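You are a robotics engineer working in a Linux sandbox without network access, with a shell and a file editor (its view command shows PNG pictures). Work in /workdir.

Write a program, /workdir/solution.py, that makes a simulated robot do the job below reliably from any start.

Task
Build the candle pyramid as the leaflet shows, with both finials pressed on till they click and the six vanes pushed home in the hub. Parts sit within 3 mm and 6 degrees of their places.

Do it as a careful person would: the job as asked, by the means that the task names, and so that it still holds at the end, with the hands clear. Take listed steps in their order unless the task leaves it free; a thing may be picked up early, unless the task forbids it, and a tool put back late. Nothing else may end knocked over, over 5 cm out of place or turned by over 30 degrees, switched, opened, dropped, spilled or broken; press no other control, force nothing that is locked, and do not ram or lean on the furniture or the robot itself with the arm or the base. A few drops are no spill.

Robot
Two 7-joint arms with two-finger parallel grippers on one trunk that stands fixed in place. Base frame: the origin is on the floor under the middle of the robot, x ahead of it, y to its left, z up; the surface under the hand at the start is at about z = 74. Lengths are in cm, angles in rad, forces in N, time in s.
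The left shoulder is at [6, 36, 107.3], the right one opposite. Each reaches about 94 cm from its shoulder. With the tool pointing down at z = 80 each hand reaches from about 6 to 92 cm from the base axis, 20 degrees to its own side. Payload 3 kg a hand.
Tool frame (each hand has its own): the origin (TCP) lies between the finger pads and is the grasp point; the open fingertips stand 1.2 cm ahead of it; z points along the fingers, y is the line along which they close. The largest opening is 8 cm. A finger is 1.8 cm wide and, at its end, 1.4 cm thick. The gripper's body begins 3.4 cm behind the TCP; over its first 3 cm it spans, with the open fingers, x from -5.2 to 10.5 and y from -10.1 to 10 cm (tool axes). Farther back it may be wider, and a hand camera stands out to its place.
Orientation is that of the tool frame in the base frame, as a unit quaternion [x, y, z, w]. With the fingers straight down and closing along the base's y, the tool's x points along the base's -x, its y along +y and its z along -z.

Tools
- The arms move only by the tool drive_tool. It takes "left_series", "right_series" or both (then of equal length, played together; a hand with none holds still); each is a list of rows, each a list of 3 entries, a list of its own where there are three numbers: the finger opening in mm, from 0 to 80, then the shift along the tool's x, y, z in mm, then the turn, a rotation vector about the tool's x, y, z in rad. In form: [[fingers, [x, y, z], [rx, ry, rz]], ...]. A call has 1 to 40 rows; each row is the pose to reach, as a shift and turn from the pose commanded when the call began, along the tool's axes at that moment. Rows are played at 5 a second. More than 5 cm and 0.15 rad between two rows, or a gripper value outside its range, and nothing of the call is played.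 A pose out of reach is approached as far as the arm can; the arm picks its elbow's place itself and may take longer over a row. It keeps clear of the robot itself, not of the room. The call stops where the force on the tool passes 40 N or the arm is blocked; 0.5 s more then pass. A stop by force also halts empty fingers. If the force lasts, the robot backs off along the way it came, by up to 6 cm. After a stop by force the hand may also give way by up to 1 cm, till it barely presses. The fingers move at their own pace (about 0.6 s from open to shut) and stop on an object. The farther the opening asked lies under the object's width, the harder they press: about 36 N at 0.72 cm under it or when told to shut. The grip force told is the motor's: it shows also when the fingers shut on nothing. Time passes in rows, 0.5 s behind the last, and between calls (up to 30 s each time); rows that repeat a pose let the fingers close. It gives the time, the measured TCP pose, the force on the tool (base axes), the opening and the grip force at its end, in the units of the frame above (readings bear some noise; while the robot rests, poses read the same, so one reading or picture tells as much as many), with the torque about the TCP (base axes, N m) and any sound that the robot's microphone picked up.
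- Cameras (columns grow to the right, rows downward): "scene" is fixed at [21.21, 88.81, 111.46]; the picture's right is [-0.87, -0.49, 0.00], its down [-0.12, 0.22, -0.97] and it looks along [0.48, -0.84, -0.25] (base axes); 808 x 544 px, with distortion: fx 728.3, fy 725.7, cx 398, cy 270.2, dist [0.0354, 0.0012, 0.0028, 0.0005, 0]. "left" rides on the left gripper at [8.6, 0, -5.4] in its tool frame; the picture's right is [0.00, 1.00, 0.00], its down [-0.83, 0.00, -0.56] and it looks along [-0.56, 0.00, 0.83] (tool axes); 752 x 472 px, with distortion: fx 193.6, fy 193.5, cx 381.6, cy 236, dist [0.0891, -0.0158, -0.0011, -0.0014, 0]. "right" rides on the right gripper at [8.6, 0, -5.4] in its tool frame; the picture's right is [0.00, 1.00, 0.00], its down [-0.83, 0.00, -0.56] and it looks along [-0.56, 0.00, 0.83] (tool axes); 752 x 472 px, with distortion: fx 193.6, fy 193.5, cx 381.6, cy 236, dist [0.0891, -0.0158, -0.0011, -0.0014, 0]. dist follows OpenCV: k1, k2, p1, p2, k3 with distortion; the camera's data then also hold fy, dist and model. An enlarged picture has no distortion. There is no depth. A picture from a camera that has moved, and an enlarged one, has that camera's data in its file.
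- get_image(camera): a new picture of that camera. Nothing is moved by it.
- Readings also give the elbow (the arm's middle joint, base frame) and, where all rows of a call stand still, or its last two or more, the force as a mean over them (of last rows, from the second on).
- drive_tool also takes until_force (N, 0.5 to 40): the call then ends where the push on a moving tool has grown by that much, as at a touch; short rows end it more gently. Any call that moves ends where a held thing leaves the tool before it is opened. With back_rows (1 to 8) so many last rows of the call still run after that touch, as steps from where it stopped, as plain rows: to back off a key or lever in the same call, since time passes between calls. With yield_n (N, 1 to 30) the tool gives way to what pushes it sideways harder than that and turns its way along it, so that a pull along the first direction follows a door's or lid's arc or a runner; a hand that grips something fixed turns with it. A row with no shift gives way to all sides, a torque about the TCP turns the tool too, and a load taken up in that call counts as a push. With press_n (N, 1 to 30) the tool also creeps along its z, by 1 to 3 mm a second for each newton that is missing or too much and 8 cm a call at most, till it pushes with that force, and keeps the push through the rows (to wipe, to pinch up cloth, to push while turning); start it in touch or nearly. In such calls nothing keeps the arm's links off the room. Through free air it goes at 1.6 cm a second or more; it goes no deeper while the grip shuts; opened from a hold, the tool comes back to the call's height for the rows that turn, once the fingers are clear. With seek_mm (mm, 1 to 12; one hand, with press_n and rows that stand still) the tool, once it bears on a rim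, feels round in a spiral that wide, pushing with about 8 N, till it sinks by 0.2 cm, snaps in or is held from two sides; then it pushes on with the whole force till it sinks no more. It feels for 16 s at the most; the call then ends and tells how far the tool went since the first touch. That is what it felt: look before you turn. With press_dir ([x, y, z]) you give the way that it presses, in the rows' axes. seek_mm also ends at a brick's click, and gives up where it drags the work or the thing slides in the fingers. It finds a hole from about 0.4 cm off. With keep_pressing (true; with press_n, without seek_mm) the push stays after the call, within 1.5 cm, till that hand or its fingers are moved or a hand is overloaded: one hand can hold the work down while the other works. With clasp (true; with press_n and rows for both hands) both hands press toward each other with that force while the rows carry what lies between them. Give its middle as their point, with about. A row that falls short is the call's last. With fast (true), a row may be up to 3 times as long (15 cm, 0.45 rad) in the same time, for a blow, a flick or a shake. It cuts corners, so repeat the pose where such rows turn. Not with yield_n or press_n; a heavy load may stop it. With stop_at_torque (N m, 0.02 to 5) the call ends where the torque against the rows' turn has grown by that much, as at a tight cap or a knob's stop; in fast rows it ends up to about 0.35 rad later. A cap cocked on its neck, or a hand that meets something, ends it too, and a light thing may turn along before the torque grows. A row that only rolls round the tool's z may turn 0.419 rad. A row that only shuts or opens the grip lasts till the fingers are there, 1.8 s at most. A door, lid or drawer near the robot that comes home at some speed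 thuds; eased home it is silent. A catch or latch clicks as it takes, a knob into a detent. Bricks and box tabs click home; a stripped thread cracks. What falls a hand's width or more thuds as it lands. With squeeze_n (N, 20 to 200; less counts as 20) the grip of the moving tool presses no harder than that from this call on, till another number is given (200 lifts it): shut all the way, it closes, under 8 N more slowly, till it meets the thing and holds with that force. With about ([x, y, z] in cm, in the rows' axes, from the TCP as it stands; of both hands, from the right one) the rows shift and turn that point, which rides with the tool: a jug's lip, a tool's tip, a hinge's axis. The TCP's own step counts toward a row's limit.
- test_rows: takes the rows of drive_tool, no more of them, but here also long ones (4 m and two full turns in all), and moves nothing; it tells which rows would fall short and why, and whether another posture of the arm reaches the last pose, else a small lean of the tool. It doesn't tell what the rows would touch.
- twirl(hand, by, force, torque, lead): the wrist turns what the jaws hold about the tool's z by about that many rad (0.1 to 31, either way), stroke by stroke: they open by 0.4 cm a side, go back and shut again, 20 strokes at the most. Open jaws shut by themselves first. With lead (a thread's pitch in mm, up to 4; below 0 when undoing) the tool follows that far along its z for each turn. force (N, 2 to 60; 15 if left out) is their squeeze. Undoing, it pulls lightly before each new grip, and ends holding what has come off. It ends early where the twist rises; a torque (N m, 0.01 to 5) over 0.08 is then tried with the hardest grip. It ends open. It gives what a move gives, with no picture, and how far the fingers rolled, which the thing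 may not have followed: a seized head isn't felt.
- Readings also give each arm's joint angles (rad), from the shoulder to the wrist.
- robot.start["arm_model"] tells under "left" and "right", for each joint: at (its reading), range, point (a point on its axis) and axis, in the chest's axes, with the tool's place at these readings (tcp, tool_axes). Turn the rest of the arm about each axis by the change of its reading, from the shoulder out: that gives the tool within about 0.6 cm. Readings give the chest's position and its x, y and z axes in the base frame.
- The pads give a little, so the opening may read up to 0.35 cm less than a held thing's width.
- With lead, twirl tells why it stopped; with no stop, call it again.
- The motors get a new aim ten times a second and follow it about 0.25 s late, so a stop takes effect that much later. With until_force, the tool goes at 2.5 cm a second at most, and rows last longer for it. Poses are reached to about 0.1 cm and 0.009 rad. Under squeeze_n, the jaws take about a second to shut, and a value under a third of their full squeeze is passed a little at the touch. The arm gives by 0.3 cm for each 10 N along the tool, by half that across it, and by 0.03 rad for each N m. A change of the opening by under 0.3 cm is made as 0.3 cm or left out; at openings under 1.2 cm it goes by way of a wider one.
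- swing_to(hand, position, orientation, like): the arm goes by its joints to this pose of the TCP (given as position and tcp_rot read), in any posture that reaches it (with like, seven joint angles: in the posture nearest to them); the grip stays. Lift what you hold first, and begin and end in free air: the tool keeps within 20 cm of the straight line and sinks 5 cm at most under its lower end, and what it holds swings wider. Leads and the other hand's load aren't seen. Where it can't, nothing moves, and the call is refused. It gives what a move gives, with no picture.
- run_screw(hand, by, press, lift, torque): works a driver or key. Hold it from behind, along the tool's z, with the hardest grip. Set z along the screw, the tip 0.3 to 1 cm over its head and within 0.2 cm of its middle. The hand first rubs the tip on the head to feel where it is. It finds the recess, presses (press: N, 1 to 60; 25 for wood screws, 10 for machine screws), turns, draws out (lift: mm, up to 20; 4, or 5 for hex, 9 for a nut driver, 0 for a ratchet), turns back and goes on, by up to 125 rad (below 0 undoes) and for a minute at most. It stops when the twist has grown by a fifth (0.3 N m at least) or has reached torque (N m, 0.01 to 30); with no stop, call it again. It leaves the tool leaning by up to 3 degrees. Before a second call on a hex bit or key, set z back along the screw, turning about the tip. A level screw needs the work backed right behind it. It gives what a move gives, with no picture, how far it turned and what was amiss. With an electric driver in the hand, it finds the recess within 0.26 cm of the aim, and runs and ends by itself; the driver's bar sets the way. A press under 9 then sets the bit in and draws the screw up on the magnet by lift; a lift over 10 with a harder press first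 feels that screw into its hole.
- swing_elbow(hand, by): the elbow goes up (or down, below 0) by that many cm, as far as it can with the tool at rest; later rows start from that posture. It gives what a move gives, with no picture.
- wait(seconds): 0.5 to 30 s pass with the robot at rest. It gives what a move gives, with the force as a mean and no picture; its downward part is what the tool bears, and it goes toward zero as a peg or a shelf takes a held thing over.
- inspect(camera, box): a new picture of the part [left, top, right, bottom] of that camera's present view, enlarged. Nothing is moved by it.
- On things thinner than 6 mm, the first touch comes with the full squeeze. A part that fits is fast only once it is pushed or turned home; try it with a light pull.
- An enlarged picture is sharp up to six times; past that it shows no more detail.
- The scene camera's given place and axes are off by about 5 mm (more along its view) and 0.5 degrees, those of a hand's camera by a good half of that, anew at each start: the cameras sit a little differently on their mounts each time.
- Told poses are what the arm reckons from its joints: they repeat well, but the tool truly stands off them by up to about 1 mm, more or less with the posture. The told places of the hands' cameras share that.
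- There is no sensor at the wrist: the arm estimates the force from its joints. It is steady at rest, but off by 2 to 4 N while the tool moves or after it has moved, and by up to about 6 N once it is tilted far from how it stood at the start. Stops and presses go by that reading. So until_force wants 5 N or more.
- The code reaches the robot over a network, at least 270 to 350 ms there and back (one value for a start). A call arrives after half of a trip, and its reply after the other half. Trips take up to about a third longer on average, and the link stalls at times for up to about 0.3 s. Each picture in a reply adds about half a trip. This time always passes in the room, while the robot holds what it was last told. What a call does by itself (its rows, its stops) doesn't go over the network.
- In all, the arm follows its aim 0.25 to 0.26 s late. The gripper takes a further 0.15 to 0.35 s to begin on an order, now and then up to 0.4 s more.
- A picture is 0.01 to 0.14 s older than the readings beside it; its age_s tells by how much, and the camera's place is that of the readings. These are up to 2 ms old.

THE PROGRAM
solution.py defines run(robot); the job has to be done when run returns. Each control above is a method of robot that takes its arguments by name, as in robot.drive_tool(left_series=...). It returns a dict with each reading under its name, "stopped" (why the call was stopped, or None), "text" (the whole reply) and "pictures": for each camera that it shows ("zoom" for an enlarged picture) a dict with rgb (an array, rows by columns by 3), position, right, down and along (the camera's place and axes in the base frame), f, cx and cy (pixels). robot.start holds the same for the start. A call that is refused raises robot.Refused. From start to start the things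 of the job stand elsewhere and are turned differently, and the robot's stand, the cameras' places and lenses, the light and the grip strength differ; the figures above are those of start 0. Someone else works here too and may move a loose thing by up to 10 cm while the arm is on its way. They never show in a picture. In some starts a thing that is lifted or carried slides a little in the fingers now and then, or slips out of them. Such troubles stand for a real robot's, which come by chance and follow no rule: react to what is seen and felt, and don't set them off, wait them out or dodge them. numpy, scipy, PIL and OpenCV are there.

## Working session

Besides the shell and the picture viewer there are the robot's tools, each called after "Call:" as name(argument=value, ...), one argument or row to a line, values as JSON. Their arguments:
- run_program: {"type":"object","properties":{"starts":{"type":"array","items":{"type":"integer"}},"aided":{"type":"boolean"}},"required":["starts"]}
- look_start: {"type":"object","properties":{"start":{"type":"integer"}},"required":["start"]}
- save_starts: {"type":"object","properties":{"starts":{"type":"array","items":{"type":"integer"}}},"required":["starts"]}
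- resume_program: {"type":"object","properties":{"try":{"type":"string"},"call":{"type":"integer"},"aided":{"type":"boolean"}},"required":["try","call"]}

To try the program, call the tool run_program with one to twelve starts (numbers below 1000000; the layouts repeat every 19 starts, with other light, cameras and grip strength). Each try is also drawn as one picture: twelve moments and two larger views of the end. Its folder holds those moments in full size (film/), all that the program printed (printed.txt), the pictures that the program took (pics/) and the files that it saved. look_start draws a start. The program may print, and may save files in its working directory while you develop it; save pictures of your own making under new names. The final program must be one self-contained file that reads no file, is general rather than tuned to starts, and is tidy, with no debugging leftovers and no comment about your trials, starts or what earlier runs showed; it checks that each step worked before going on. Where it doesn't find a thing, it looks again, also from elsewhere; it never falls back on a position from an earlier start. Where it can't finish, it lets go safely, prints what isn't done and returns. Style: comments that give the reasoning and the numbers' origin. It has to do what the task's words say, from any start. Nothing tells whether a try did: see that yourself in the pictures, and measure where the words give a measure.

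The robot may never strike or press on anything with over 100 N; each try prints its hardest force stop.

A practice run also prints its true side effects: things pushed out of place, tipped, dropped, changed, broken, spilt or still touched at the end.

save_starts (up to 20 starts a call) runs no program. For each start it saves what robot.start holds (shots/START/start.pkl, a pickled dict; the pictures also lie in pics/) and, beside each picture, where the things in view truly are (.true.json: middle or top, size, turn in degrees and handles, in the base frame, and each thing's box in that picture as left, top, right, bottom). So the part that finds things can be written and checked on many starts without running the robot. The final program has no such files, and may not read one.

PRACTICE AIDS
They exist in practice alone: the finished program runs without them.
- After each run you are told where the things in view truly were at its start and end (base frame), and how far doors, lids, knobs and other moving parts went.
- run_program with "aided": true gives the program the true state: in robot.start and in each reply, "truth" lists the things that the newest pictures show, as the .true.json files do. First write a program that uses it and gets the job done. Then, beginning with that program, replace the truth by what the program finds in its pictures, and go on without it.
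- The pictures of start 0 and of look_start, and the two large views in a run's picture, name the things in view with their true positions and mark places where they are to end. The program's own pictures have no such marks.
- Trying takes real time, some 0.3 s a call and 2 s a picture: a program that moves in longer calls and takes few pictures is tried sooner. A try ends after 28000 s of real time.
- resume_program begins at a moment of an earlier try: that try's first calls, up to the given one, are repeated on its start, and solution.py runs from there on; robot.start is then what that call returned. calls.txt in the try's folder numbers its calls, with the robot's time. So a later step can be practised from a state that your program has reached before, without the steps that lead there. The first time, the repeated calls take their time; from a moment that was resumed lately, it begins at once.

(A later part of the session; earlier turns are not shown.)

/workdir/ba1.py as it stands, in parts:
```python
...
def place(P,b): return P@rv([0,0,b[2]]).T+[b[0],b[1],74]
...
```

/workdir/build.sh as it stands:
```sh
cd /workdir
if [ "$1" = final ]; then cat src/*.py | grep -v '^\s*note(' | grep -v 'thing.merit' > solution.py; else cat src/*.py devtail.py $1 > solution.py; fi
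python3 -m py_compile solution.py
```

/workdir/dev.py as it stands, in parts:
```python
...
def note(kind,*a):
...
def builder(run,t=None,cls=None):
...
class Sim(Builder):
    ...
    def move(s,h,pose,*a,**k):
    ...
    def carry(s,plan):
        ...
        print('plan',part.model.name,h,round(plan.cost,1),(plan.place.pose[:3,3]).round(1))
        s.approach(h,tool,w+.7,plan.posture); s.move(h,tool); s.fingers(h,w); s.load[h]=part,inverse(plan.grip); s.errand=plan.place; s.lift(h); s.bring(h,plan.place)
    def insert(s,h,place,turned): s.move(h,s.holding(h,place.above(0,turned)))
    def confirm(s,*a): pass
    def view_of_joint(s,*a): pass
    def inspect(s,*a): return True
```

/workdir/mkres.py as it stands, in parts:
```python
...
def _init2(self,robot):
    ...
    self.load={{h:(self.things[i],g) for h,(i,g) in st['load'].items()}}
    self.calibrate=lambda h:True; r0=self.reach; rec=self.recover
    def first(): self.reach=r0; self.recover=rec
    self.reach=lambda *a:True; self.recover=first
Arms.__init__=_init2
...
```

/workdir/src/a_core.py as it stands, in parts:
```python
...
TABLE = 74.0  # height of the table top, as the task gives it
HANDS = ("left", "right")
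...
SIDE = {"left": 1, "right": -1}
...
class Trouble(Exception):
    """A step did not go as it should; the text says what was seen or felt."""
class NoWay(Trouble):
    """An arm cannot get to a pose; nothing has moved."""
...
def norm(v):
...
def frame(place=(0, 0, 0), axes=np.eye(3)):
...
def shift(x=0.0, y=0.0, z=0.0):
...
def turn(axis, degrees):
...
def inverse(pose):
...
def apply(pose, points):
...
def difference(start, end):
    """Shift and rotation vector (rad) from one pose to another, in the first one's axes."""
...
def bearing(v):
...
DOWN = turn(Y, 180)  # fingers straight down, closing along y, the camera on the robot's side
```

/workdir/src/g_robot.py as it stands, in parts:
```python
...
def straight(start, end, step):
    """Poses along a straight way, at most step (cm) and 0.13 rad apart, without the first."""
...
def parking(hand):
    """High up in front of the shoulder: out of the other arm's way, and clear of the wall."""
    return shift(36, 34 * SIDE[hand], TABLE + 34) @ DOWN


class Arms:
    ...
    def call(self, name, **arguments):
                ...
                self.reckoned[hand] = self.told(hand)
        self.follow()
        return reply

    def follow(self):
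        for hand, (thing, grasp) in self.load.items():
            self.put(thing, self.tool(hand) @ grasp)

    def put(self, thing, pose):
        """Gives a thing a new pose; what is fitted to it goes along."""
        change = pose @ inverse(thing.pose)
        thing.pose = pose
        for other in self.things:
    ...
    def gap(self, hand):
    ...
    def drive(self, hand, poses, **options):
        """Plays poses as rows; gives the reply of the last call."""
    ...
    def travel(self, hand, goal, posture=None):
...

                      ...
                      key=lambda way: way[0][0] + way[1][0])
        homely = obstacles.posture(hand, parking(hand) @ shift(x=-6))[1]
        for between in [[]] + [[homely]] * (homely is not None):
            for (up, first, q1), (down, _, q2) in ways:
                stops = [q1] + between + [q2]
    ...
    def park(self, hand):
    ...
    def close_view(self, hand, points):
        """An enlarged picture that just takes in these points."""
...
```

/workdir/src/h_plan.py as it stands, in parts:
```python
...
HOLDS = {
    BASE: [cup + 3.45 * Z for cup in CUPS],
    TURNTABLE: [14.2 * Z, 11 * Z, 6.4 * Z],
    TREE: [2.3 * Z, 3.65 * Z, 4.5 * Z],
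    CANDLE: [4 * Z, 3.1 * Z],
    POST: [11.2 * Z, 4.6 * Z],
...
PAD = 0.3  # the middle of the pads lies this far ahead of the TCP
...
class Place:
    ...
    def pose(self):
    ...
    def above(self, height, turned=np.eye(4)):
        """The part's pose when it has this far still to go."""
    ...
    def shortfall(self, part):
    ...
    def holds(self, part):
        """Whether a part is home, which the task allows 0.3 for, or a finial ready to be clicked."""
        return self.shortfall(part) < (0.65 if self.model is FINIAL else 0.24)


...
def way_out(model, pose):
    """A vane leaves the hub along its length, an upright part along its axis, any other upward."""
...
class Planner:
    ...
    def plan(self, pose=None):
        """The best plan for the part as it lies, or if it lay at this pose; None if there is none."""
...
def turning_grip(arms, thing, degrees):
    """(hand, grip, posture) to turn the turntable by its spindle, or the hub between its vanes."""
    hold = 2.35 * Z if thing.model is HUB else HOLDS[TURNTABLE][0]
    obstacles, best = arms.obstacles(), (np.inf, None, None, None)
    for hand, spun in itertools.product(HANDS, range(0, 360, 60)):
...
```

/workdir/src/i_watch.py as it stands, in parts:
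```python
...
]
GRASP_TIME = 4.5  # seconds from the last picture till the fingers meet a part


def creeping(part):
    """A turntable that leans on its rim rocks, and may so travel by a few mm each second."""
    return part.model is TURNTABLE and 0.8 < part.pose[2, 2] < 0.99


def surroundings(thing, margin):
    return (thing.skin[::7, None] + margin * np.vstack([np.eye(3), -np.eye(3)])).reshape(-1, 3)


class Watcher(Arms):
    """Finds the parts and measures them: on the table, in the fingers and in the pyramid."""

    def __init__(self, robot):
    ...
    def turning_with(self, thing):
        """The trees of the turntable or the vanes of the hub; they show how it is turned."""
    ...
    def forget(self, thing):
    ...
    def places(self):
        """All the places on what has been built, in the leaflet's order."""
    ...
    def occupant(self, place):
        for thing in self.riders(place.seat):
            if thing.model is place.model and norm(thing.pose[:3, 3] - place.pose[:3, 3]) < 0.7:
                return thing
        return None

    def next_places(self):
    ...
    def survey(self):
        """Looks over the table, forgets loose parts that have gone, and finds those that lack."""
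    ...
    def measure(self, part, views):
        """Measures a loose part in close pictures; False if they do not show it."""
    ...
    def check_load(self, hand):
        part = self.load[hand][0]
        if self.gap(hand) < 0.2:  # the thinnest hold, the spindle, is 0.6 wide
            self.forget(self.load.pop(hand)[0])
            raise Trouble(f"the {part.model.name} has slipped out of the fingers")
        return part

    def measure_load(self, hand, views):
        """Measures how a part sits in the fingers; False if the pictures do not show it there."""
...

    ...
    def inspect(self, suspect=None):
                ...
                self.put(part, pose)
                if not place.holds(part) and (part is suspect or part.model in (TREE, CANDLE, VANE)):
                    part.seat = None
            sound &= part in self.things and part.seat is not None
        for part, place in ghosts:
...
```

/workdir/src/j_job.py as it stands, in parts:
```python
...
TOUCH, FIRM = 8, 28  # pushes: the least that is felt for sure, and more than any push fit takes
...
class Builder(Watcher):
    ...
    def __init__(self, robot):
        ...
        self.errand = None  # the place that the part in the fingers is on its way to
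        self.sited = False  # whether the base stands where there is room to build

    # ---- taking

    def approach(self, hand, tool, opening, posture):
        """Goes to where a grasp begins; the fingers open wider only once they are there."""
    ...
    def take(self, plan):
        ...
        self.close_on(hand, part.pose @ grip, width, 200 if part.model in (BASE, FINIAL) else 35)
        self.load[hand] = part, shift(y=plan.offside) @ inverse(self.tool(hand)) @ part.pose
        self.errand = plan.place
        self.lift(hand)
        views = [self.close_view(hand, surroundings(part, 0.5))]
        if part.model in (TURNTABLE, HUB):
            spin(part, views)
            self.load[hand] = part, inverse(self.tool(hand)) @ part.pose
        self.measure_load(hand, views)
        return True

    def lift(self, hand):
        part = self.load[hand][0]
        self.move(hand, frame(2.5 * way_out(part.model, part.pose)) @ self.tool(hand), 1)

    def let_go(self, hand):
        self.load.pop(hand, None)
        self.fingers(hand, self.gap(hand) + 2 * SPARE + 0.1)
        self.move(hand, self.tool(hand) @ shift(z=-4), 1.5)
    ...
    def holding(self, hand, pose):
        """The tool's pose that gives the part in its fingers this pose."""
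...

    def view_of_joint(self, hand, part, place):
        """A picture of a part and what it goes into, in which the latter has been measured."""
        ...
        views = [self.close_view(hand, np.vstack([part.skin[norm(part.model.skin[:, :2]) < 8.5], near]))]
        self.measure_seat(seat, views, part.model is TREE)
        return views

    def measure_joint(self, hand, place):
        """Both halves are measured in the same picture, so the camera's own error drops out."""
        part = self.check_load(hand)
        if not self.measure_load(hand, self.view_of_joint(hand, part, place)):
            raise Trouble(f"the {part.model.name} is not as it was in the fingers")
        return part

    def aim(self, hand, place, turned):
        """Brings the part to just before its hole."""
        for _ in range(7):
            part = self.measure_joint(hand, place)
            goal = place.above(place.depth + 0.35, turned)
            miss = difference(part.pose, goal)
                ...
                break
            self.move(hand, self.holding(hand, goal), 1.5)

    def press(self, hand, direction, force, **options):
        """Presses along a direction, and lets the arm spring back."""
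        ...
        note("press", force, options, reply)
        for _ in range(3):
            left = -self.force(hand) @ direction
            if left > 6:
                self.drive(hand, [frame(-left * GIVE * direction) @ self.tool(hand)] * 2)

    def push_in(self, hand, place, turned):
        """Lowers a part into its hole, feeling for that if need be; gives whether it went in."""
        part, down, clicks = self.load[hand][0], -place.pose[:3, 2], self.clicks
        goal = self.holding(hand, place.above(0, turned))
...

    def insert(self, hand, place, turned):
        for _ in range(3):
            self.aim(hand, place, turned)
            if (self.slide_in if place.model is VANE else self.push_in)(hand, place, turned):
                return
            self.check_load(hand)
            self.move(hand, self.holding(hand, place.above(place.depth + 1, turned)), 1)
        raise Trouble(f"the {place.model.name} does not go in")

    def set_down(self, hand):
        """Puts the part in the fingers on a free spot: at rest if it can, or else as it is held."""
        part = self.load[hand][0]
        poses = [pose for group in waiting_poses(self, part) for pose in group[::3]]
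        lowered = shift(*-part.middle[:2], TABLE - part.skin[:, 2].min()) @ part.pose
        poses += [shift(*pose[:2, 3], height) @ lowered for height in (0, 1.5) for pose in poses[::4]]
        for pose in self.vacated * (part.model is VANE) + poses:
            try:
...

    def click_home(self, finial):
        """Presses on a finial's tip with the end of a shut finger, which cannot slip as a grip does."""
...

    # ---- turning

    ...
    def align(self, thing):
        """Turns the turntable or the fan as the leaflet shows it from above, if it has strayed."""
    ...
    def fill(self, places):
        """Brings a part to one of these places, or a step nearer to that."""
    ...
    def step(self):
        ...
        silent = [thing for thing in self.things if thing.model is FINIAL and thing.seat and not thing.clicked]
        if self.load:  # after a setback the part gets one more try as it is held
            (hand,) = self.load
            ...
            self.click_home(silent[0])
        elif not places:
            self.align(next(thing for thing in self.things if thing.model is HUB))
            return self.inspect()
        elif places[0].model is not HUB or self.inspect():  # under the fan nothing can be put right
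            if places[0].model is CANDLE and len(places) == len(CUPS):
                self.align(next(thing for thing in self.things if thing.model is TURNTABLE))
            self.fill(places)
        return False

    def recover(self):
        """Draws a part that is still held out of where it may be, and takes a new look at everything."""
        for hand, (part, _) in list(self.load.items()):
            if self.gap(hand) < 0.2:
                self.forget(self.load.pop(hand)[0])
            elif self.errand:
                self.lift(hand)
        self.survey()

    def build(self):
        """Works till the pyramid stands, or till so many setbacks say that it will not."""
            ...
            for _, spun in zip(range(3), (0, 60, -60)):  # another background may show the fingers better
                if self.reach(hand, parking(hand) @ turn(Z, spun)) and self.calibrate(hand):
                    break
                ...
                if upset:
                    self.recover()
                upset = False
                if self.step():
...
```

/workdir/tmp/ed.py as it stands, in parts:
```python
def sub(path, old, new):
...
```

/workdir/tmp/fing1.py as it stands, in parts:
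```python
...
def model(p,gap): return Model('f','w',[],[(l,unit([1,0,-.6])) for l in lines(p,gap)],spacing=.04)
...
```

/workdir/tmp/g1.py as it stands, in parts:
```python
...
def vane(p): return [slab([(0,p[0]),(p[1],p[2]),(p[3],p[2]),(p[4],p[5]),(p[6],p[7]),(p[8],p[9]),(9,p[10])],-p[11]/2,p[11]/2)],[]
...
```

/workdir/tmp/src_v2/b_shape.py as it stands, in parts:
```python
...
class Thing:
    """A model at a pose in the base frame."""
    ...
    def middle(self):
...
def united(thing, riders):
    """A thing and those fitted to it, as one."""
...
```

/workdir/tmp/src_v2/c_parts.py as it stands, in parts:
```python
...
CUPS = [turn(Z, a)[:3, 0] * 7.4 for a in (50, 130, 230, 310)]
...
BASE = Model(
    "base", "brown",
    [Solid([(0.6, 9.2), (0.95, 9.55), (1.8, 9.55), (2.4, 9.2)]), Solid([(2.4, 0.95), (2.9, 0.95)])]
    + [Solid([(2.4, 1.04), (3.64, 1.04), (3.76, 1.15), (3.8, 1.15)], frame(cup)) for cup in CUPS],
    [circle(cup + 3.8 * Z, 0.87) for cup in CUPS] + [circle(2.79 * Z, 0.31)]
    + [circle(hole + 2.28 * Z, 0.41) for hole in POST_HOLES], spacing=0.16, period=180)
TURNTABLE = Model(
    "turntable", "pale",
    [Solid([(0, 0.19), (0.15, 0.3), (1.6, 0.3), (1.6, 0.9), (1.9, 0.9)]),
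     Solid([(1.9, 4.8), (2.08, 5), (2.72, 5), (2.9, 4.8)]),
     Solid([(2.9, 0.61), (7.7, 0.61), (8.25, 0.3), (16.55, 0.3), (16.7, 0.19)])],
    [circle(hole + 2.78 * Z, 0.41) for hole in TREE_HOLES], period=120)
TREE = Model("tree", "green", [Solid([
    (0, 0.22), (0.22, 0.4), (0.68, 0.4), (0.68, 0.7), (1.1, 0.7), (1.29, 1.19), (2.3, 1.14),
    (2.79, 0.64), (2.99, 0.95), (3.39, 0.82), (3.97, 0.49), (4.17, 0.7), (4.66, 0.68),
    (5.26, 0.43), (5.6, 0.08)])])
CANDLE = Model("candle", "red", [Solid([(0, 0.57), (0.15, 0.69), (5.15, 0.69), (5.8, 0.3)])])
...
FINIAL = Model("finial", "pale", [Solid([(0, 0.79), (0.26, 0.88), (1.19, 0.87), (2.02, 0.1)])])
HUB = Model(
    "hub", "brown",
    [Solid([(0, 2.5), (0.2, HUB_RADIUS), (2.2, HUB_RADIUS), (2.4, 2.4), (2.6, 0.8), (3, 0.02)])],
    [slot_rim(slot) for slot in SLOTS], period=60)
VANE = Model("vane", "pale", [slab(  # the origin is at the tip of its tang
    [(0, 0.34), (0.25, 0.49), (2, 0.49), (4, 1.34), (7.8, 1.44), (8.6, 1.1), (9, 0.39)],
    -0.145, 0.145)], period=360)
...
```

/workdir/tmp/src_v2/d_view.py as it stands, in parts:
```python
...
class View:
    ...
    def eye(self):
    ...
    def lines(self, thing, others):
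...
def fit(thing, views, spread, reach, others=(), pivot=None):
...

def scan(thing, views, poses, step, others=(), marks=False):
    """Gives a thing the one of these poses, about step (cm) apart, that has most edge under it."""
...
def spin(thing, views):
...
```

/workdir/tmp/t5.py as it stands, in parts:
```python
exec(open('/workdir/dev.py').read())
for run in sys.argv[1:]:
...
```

```bash
cd /workdir; rm -rf tmp/src_v3; cp -r src tmp/src_v3; cat tmp/ed.py; cat > tmp/e1.py <<'E'
exec(open('tmp/ed.py').read())
# --- fitting
sub('d_view.py', '''def scan(thing, views''', '''def best_fit(thing, starts, enough, views, *how):
    """Fits from one starting pose after another, till a share is enough; gives the best share."""
    best = -1.0
    for start in starts:
        trial = Thing(thing.model, start)
        share = fit(trial, views, *how)
        if share > best + 0.04:  # shares scatter by that much, and the earlier starts are likelier
            best, thing.pose = share, trial.pose
        if best > enough:
            break
    return best


def turnings(thing):
    """All the ways that a hub or a turntable may be turned, a fit's reach apart, the nearest first."""
    half = thing.model.period / 2 if thing.model.period < 360 else 60
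    return [thing.pose @ turn(Z, a) for a in sorted(np.arange(-half, half, 6), key=abs)]


def scan(thing, views''')
# --- robot
sub('g_robot.py', '''    """High up in front of the shoulder: out of the other arm's way, and clear of the wall."""
    return shift(36, 34 * SIDE[hand], TABLE + 34) @ DOWN
''', '''    """High over the table's near corner: out of the other arm's way, and clear of the wall."""
    return shift(36, 38 * SIDE[hand], TABLE + 56) @ DOWN


def halfway(hand):
    """An easy pose in front of the shoulder, over all that stands on the table."""
    return shift(33, 34 * SIDE[hand], TABLE + 34) @ DOWN
''')
sub('g_robot.py', '''        self.follow()
        return reply

    def follow''', '''        self.follow()
        if self.load and "left the tool" in str(reply.get("stopped")):
            self.lose(*self.load)
        return reply

    def lose(self, hand):
        thing, _ = self.load.pop(hand)
        self.things.remove(thing)
        raise Trouble(f"the {thing.model.name} has slipped out of the fingers")

    def follow''')
sub('g_robot.py', '''        homely = obstacles.posture(hand, parking(hand) @ shift(x=-6))[1]
        for between in [[]] + [[homely]] * (homely is not None):
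''', '''        stations = [obstacles.posture(hand, pose)[1] for pose in (halfway(hand), parking(hand))]
        for between in [[]] + [[station] for station in stations if station is not None]:
''')
# --- watcher
sub('i_watch.py', '''        for thing in self.riders(place.seat):
            if thing.model is place.model and norm(thing.pose[:3, 3] - place.pose[:3, 3]) < 0.7:
                return thing
        return None
''', '''        middle = apply(place.pose, place.model.middle)  # those of neighbours are 5.8 or more apart
        return next((thing for thing in self.riders(place.seat)
                     if thing.model is place.model and norm(thing.middle - middle) < 2.9), None)
''')
sub('i_watch.py', '''        part = self.load[hand][0]
        if self.gap(hand) < 0.2:  # the thinnest hold, the spindle, is 0.6 wide
            self.forget(self.load.pop(hand)[0])
            raise Trouble(f"the {part.model.name} has slipped out of the fingers")
        return part
''', '''        if self.gap(hand) < 0.2:  # the thinnest hold, the spindle, is 0.6 wide
            self.lose(hand)
        return self.load[hand][0]
''')
s = open('src/i_watch.py').read()
a, b = s.index('    def measure_load('), s.index('    def confirm(')
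s = s[:a] + '''    def measure_load(self, hand, views, enough=SURE):
        """Measures how a part sits in the fingers; False if the pictures do not show it there."""
        part, tool = self.check_load(hand), self.tool(hand)
        screens, pads = self.screens(part), tool @ shift(z=PAD)
        seen, rival = Thing(part.model, part.pose), Thing(part.model, part.pose)
        share = fit(seen, views, (0.15, 0.03, 0.15, 1, 4, 1), 0.2, screens, pads)
        if share < enough:
            def changed(changes):
                return [pads @ change @ inverse(pads) @ part.pose for change in changes]
            if part.model is BASE:
                starts, how = changed(SAGS), ((0.3, 0.05, 0.3, 5, 6, 8), 0.8)
            else:
                scan(rival, views, changed(slips(1.2, 0.2, 3)), 0.2, screens)
                starts, how = [rival.pose] + changed(slips(0.6, 0.3, 6)), ((0.3, 0.05, 0.3, 1, 6, 2), 0.3)
            rival_share = best_fit(rival, starts, enough, views, *how, screens, pads)
            if rival_share > share + 0.08:
                seen, share = rival, rival_share
        note("load", part, views, seen, share, pads)
        if share > 0.45:
            self.load[hand] = part, inverse(tool) @ seen.pose
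            self.follow()
        return share > 0.45

    # ---- the pyramid

    def find_turn(self, thing, views):
        """The turntable and the hub turn at a touch; this finds how they stand by what is on them."""
        riders = self.turning_with(thing)
        if riders:
            seen, screens = united(thing, riders), self.screens(thing, *riders)
            scan(seen, views, [thing.pose @ turn(Z, a) for a in np.arange(-58, 58, 1.5)], 0.2, screens)
            starts = [thing.pose, seen.pose]
            if best_fit(seen, starts, SURE, views, (0.1, 0.1, 0.05, 0.5, 0.5, 4), 0.35, screens) > 0.45:
                self.put(thing, seen.pose)

    def measure_seat(self, seat, views, with_riders=False, enough=FAIR):
        """Measures a piece of the pyramid; the base can slide, and the others lean or turn."""
        spread = {BASE: (0.3, 0.3, 0.08, 0.2, 0.2, 2), TURNTABLE: (0.08, 0.08, 0.06, 1, 1, 10),
                  HUB: (0.2, 0.2, 0.1, 1, 1, 5)}.get(seat.model, (0.08, 0.08, 0.06, 0.7, 0.7, 0.1))
        riders = self.turning_with(seat) if with_riders else []
        seen, screens = united(seat, riders), self.screens(seat, *riders)
        if sum(len(view.lines(seen, screens)) for view in views) < 40:
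            return  # too little of it shows to tell anything
        share = fit(seen, views, spread, 0.35, screens)
        if share < enough:  # it may be farther off than a fit reaches
            rival = Thing(seen.model, seat.pose)
            slide(rival, views, (1.5, 1.5, 0), 0.15, screens)
            starts = [rival.pose]
            if seat.model in (TURNTABLE, HUB):  # the outline fits at any turn, and only the holes tell
                starts += turnings(Thing(seen.model if riders else seat.model, (seen if share > 0.6 else rival).pose))
            rival_share = best_fit(rival, starts, 0.95, views, spread, 0.35, screens)
            if rival_share > share + 0.07:
                seen, share = rival, rival_share
        note("seat", seat, views, seen, share)
        if share < 0.5:
            raise Trouble(f"the {seat.model.name} is not where it was")
        self.put(seat, seen.pose)

    def gauge(self, part, place, views):
        """(share of edges that fit, pose) of a part that is in its place but may stand out of it."""
        turned = turn(Z, 0 if part.model is VANE else bearing((inverse(place.pose) @ part.pose)[:3, 0]))
        screens = self.screens(part, *self.turning_with(part))
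        seen = Thing(part.model, place.above(0, turned))
        if sum(len(view.lines(seen, screens)) for view in views) < 40:
            return np.nan, seen.pose  # too little of it shows to tell anything
        starts = [place.above(height, turned) for height in np.arange(0, place.depth, 0.45)]
        share = best_fit(seen, starts, FAIR, views, np.r_[0.1 + 0.3 * place.out, 3, 3, 3],
                         0.45 if part.model is VANE else 0.3, screens, seen.pose)
        note("gauge", Thing(part.model, place.above(0, turned)), views, seen, share)
        # The trees show how the turntable is turned, so they are kept true to their holes.
        return share, place.above(place.shortfall(seen)) if part.model is TREE else seen.pose

''' + s[b:]
open('src/i_watch.py', 'w').write(s)
sub('i_watch.py', '''GRASP_TIME = 4.5  # seconds from the last picture till the fingers meet a part
''', '''GRASP_TIME = 4.5  # seconds from the last picture till the fingers meet a part
FAIR, SURE = 0.72, 0.88  # shares of edges that fit: a wrong pose seldom gets the one, never the other

# The base is heavy enough to pry the pads apart, and they turn it till a cup's facets lie flat.
SAGS = [turn(X, sag) @ turn(Z, spun) @ turn(Y, tipped)
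        for tipped in (0, 4, -4) for spun in sorted(range(-16, 17, 4), key=abs) for sag in (4, -4)]


@functools.cache
def slips(reach, step, degrees):
    """The ways that a part may slide and swivel between the pads, the slightest first."""
    slides = np.arange(-reach, reach + 0.01, step)
    changes = [shift(x, 0, z) @ turn(Y, a) for x in slides for z in slides for a in range(-30, 31, degrees)]
    return sorted(changes, key=lambda change: norm(difference(np.eye(4), change) * (1, 1, 1, 3, 3, 3)))
''')
sub('i_watch.py', '''                if not place.holds(part) and (part is suspect or part.model in (TREE, CANDLE, VANE)):
                    part.seat = None
''', '''                doubted = part is suspect or share > FAIR and part.model in (TREE, CANDLE)
                if doubted and not place.holds(part):
                    part.seat = None
''')
sub('h_plan.py', '''        """Whether a part is home, which the task allows 0.3 for, or a finial ready to be clicked."""
        return self.shortfall(part) < (0.65 if self.model is FINIAL else 0.24)
''', '''        """Whether a part is home, which the task allows 0.3 for, or a fingertip can push it there."""
        return self.shortfall(part) < {FINIAL: 0.65, VANE: 0.9}.get(self.model, 0.24)
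''')
sub('h_plan.py', '''    hold = 2.35 * Z if thing.model is HUB else HOLDS[TURNTABLE][0]
''', '''    hold = (2.35 if thing.model is HUB else 14.7) * Z  # over the vanes, and over the crossbar
''')
# --- job
sub('j_job.py', '''        self.sited = False  # whether the base stands where there is room to build
''', '''        self.sited = False  # whether the base stands where there is room to build
        self.nudges = 0
''')
sub('j_job.py', '''        self.load[hand] = part, shift(y=plan.offside) @ inverse(self.tool(hand)) @ part.pose
        self.errand = plan.place
        self.lift(hand)
        views = [self.close_view(hand, surroundings(part, 0.5))]
        if part.model in (TURNTABLE, HUB):
            spin(part, views)
            self.load[hand] = part, inverse(self.tool(hand)) @ part.pose
        self.measure_load(hand, views)
        return True

    def lift(self, hand):
        part = self.load[hand][0]
        self.move(hand, frame(2.5 * way_out(part.model, part.pose)) @ self.tool(hand), 1)
''', '''        # Wherever the hand has come to stand, the jaws draw the part into their middle.
        x, _, z = difference(self.tool(hand), part.pose @ plan.grip)[:3]
        self.load[hand], self.errand = (part, shift(x, 0, z) @ inverse(plan.grip)), plan.place
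        self.move(hand, frame(2.5 * way_out(part.model, part.pose)) @ self.tool(hand), 1)
        views = [self.close_view(hand, surroundings(part, 0.5))]
        if part.model in (TURNTABLE, HUB):  # the jaws may have turned it, too
            best_fit(part, turnings(part), 0.95, views, (0.15, 0.15, 0.15, 2, 2, 5), 0.3, (), part.pose)
            self.load[hand] = part, inverse(self.tool(hand)) @ part.pose
        self.measure_load(hand, views)
        return True
''')
sub('j_job.py', '''    def view_of_joint(self, hand, part, place):''', '''    def view_of_joint(self, hand, part, place, enough=FAIR):''')
sub('j_job.py', '''views, part.model is TREE)''', '''views, part.model is TREE, enough)''')
sub('j_job.py', '''    def measure_joint(self, hand, place):''', '''    def measure_joint(self, hand, place, enough=FAIR):''')
sub('j_job.py', '''self.view_of_joint(hand, part, place)):
            raise''', '''self.view_of_joint(hand, part, place, enough), enough):
            raise''')
sub('j_job.py', '''        for _ in range(7):
            part = self.measure_joint(hand, place)
''', '''        for look in range(7):
            part = self.measure_joint(hand, place, FAIR if look else SURE)
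''')
sub('j_job.py', '''            self.move(hand, self.holding(hand, goal), 1.5)
''', '''            way = straight(self.tool(hand), self.holding(hand, goal), 0.7)
            if self.drive(hand, way, until_force=12)["stopped"]:
                break  # it has met something: it is nearer than it seemed
''')
sub('j_job.py', '''        for _ in range(3):
            self.aim(hand, place, turned)
            if (self.slide_in if place.model is VANE else self.push_in)(hand, place, turned):
                return
            self.check_load(hand)
            self.move(hand, self.holding(hand, place.above(place.depth + 1, turned)), 1)
        raise Trouble(f"the {place.model.name} does not go in")
''', '''        """Fits the part in the fingers; where that fails, it is drawn out again the way it came."""
        complaint = Trouble(f"the {place.model.name} does not go in")
        for _ in range(3):
            try:
                self.aim(hand, place, turned)
                if (self.slide_in if place.model is VANE else self.push_in)(hand, place, turned):
                    return
            except Trouble as trouble:
                complaint = trouble
            if hand not in self.load:
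                break
            rise = place.depth + 2 - place.shortfall(self.check_load(hand))
            self.move(hand, frame(max(rise, 0) * place.pose[:3, :3] @ place.out) @ self.tool(hand), 0.7)
            if "go in" not in str(complaint):
                break
        raise complaint
''')
s = open('src/j_job.py').read()
a, b = s.index('    def click_home('), s.index('    # ---- turning')
s = s[:a] + '''    # ---- pushing with the shut fingers, which cannot slip as a grip does

    def poise(self, thing, grips):
        """Brings the nearer hand, shut, before the easiest of these poses on a thing."""
        obstacles = self.obstacles([thing])
        (_, posture), hand, grip = min(
            ((obstacles.posture(hand, thing.pose @ grip), hand, grip) for hand in HANDS for grip in grips),
            key=lambda way: way[0][0])
        if posture is None:
            raise NoWay(f"no hand reaches the {thing.model.name}")
        self.approach(hand, thing.pose @ grip, 0, posture)
        return hand, grip

    def click_home(self, finial):
        """Presses on a finial's tip with the end of one finger."""
        fingertip, clicks = shift(0, -0.6, -1.2), self.clicks
        hand, grip = self.poise(finial, [shift(z=2.02) @ turn(Z, a) @ DOWN @ fingertip for a in range(0, 360, 30)])
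        self.measure(finial, [self.close_view(hand, surroundings(finial, 1.2))])
        ready = self.tool(hand)
        self.move(hand, finial.pose @ grip @ shift(z=-0.8))
        self.drive(hand, straight(self.tool(hand), finial.pose @ grip, 0.25), until_force=TOUCH)
        for _ in range(3):
            if self.clicks == clicks:
                self.press(hand, -Z, 30)
        self.move(hand, ready)
        if self.clicks == clicks:
            print("A finial was pressed with 30 N, but no click was heard.")
        finial.clicked = True

    def proud(self, limit):
        """The places of vanes that stand out by more than this; they sit loosely, and creep at a jolt."""
        return [place for place in self.places() if place.model is VANE and self.occupant(place)
                and place.shortfall(self.occupant(place)) > limit]

    def nudge(self, place):
        """Pushes a vane home by its tip, slowly, and 0.3 beyond, which is the play of the hub."""
        hub, vane, self.nudges = place.seat, self.occupant(place), self.nudges + 1
        slot, lead = turn(Z, bearing(place.local[:3, 0])), place.shortfall(vane) + 0.8
        # The tip is then 10.2 from the axis; the fingers' sides and backs are 0.84 and 1.44 from theirs.
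        hand, grip = self.poise(hub, [slot @ shift(10.2 + lead + half, 0, 2.1) @ turn(Z, spun) @ DOWN
                                      for spun, half in ((0, 0.84), (90, 1.44), (180, 0.84), (270, 1.44))])
        ready, inward = self.tool(hand), -(hub.pose @ slot)[:3, 0]
        self.move(hand, hub.pose @ grip, until_force=10)
        for way, step in ((lead + 0.3, 0.12), (lead - 0.4, 0.06), (0, 1)):
            self.move(hand, frame(way * inward) @ hub.pose @ grip, step)
        self.move(hand, ready)
        vane.pose = frame(place.pose[:3, 3], vane.pose[:3, :3])

''' + s[b:]
open('src/j_job.py', 'w').write(s)
sub('j_job.py', '''        elif not places:
            self.align(next(thing for thing in self.things if thing.model is HUB))
            return self.inspect()
        elif places[0].model is not HUB or self.inspect():  # under the fan nothing can be put right
            if places[0].model is CANDLE and len(places) == len(CUPS):
                self.align(next(thing for thing in self.things if thing.model is TURNTABLE))
            self.fill(places)
        return False
''', '''        elif self.proud(0.45 if places else limit):
            self.nudge(self.proud(0.45 if places else limit)[0])
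        elif not places:
            self.align(next(thing for thing in self.things if thing.model is HUB))
            return self.inspect() and not self.proud(limit)
        elif places[0].model is not HUB:
            self.fill(places)
        elif self.inspect():  # under the fan nothing can be put right
            self.align(places[0].seat)
            self.fill(places)
        return False
''')
sub('j_job.py', '''        if self.load:  # after a setback''', '''        limit = min(0.1 + 0.015 * self.nudges, 0.24)  # a nudge may jolt the next vane: this has to end
        if self.load:  # after a setback''')
sub('j_job.py', '''    def recover(self):
        """Draws a part that is still held out of where it may be, and takes a new look at everything."""
        for hand, (part, _) in list(self.load.items()):
            if self.gap(hand) < 0.2:
                self.forget(self.load.pop(hand)[0])
            elif self.errand:
                self.lift(hand)
        self.survey()

''', '')
sub('j_job.py', '''                    self.recover()
''', '''                    for hand in list(self.load):
                        self.check_load(hand)
                    self.survey()
''')
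sub('j_job.py', "parking(hand) @ turn(Z, spun)", "halfway(hand) @ turn(Z, spun)")
E
python3 tmp/e1.py && bash build.sh && sed -i 's/r0=self.reach; rec=self.recover/r0=self.reach; rec=self.survey/; s/self.recover=rec/self.survey=rec/; s/self.recover=first/self.survey=first/' mkres.py; grep -n "lift(" src/*.py dev.py | cut -c1-120; cat tmp/plall.sh; cat tmp/pl.py | cut -c1-200
```

```text
def sub(path, old, new):
    path='/workdir/src/'+path if '/' not in path else path
    s=open(path).read(); assert s.count(old)==1, (s.count(old), path, old[:70])
    open(path,'w').write(s.replace(old,new))
dev.py:89:        s.approach(h,tool,w+.7,plan.posture); s.move(h,tool); s.fingers(h,w); s.load[h]=part,inverse(plan.grip
export OMP_NUM_THREADS=1; cd /workdir
python3 tmp/pl.py 0 1 2 3 4 5 6 7 8 > tmp/o1.txt 2>&1 & python3 tmp/pl.py 9 10 12 13 14 15 16 17 18 > tmp/o2.txt 2>&1; wait; cat tmp/o1.txt tmp/o2.txt | cut -c1-330
import sys; sys.path.insert(0,'/workdir')
from dev import *
M={m.name:m for m in list(KIT)+list(FIXTURES)}
class R: pass
class Dry(Builder):
    def carry(s,plan):
        part,place=plan.part,plan.place; g=plan.grip
        turned=next(t for t in (Planner(s,part,place,k).best_turn(plan.hand,g)[1] for k in SLACKS) if t is not None)
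        pitch=np.degrees(np.arctan2(g[2,0],-g[2,2]))
        s.out.append(f"{'' if place.seat else '>'}{part.model.name[:2]}{plan.hand[0].upper()}{plan.cost:.0f}"+(f'/{pitch:.0f}' if abs(pitch)>16 and round(pitch)!=-30 else '')+(f'o{plan.offside}' if pl
        if part.model is VANE: s.vacated.append(part.pose)
        s.put(part,place.above(0,turned)); part.seat=place.seat; part.clicked=True
    def turn_round(s,t,d): turning_grip(s,t,d); s.out.append(f'TURN{d:.0f}'); s.put(t,t.pose@turn(Z,d))
    def inspect(s,*a): return True
    def first_plan(s,parts,places,slack):
        p=Builder.first_plan(s,parts,places,slack)
        if p and slack: s.out.append(f'SLACK{slack}')
        return p
def world(s):
    r=R(); r.start=pickle.load(open(f'shots/{s}/start.pkl','rb')); b=Dry(r); b.out=[]; b.surveys=9
    W,b.table=pickle.load(open(f'tmp/world{s}.pkl','rb')); b.things=[Thing(M[n],p) for n,p in W]
    if s==18:
        for t in b.things:
            if t.model is FINIAL and t.middle[0]<55 and t.middle[1]<-35: t.pose=shift(41,-11,TABLE)
    return b
def dry(s,b=None):
    b=b or world(s); t0=time.time()
    try:
        for _ in range(40):
            if b.step(): break
    except Trouble as e: b.out.append(f'!!!{e}')
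    print(s,f'{time.time()-t0:.0f}s',' '.join(b.out),flush=True); return b
if __name__=='__main__':
  for s in map(int,sys.argv[1:]): dry(s)
```

```bash
cd /workdir; export OMP_NUM_THREADS=1; cat > tmp/e1.py <<'E'
exec(open('tmp/ed.py').read())
s = open('src/j_job.py').read()
a, b = s.index('    def insert('), s.index('    def set_down(')
s = s[:a] + '''    def insert(self, hand, place, turned):
        """Fits the part in the fingers; whenever that fails, it is drawn out again the way it came."""
        for _ in range(3):
            home = False
            try:
                self.aim(hand, place, turned)
                home = (self.slide_in if place.model is VANE else self.push_in)(hand, place, turned)
            finally:
                if not home and hand in self.load:
                    rise = max(place.depth + 2 - place.shortfall(self.check_load(hand)), 0)
                    self.move(hand, frame(rise * place.pose[:3, :3] @ place.out) @ self.tool(hand), 0.7)
            if home:
                return
        raise Trouble(f"the {place.model.name} does not go in")

''' + s[b:]
open('src/j_job.py', 'w').write(s)
sub('/workdir/dev.py', 's.lift(h);', 's.move(h,frame(2.5*way_out(part.model,part.pose))@s.tool(h));')
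E
python3 tmp/e1.py; bash build.sh; cat > tmp/q.py <<'E'
exec(open('/workdir/dev.py').read())
# the travels that failed in batch 020, with the new parking
for run, t in (('020_start0', 1156), ('020_start9', 1126), ('020_start3', 300), ('020_start6', 1000)):
    b = builder(run, t, Sim); print(run, b.readings['time'])
    try:
        b.load = {}
        for h in HANDS: b.park(h)
        b.step()
    except Trouble as e: print('!!', e)
E
python3 tmp/q.py 2>&1 | cut -c1-130 | tail -60
```

```text
020_start0 1156.0
  sweep left [ 36.  38. 130.] [-0.04 -0.74 -0.01  2.14 -0.01  1.74 -0.06] off 1.4 top 130.0
  sweep right [ 36. -38. 130.] [-0.04 -0.74 -0.01  2.14 -0.01  1.74 -0.06] off 10.3 top 130.0
plan vane right 10.2 [46.1  9.3 91.7]
  sweep right [ 66.9 -38.1  80.3] [-0.02  0.86 -0.01  1.43 -0.01  1.38 -3.17] off 10.4 top 130.0
  move right [ 64.4 -38.1  76. ] [-0.02  0.87 -0.01  1.55 -0.01  1.25 -3.17]
  move right [ 64.4 -38.1  78.5] [-0.02  0.82 -0.01  1.56 -0.01  1.29 -3.17]
  move right [ 64.4 -38.1  82.5] [-0.02  0.74 -0.01  1.58 -0.01  1.34 -3.17]
  sweep right [ 42.1  17.3 101.8] [ 1.26  0.96 -0.55  0.78  0.24  2.08  1.72] off 9.8 top 102.0
  move right [42.1 17.3 93.8] [ 1.3   0.98 -0.54  0.97  0.26  1.88  1.72]
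  move right [43.7 14.3 93.2] [ 1.31  0.91 -0.56  1.14  0.22  1.8   1.67]
  move right [44.6 16.4 96.5] [ 1.23  1.01 -0.52  0.84  0.23  1.97  1.69]
020_start9 1125.5
  sweep left [ 36.  38. 130.] [-0.04 -0.74 -0.01  2.14 -0.01  1.74 -0.06] off 1.4 top 130.0
  sweep right [ 36. -38. 130.] [-0.04 -0.74 -0.01  2.14 -0.01  1.74 -0.06] off 6.1 top 130.0
!! no hand can bring a vane to its place
020_start3 299.6
  move left [47.8 -5.3 93.9] [ 0.83  0.33  0.01  1.97 -0.28  0.98 -0.94]
  sweep left [ 36.  38. 130.] [-0.04 -0.74 -0.01  2.14 -0.01  1.74 -0.06] off 10.8 top 130.0
  sweep right [ 36. -38. 130.] [-0.04 -0.74 -0.01  2.14 -0.01  1.74 -0.06] off 1.4 top 130.0
plan candle left 2.1 [42.3  4.6 76.4]
  sweep left [56.4 18.  84.1] [ 0.33  0.35  0.01  2.27 -0.    0.52 -2.45] off 8.9 top 130.0
  move left [56.4 18.  79.1] [ 0.34  0.47  0.01  2.25 -0.    0.42 -2.45]
  move left [56.4 18.  81.6] [ 0.33  0.41  0.01  2.27 -0.    0.47 -2.45]
  move left [52.6 19.3 85.6] [ 0.33  0.23  0.01  2.42 -0.    0.5  -2.45]
  sweep left [42.3  4.6 84.1] [ 0.71  0.24  0.    2.47 -0.    0.44 -0.68] off 0.9 top 86.0
  move left [42.3  4.6 80.7] [ 0.71  0.33  0.    2.45 -0.    0.36 -0.68]
  move left [42.3  4.6 84.7] [ 0.71  0.22  0.    2.47 -0.    0.46 -0.68]
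020_start6 1000.2
  sweep left [ 36.  38. 130.] [-0.04 -0.74 -0.01  2.14 -0.01  1.74 -0.06] off 1.4 top 130.0
  sweep right [ 36. -38. 130.] [-0.04 -0.74 -0.01  2.14 -0.01  1.74 -0.06] off 9.4 top 130.0
plan vane right 6.8 [43.8  2.9 91.7]
  sweep right [ 62.  -13.   80.3] [ 0.19  0.84  0.19  1.5   0.04  1.31 -2.81] off 11.1 top 130.0
  move right [ 59.5 -13.   76. ] [ 0.19  0.85  0.19  1.6   0.03  1.19 -2.81]
  move right [ 59.5 -13.   78.5] [ 0.2   0.8   0.19  1.62  0.05  1.23 -2.81]
  move right [ 59.5 -13.   86.5] [ 0.21  0.66  0.17  1.63  0.08  1.35 -2.81]
  sweep right [ 36.8   8.7 109.6] [ 1.29  0.31 -0.22  1.59 -0.27  1.77  1.55] off 3.1 top 110.0
  move right [36.8  8.7 93.6] [ 1.29  0.46 -0.24  1.79 -0.23  1.43  1.62]
  move right [39.5  6.6 93.1] [ 1.28  0.46 -0.29  1.82 -0.24  1.39  1.57]
  move right [39.3  8.9 96.4] [ 1.26  0.47 -0.25  1.7  -0.25  1.5   1.57]
```

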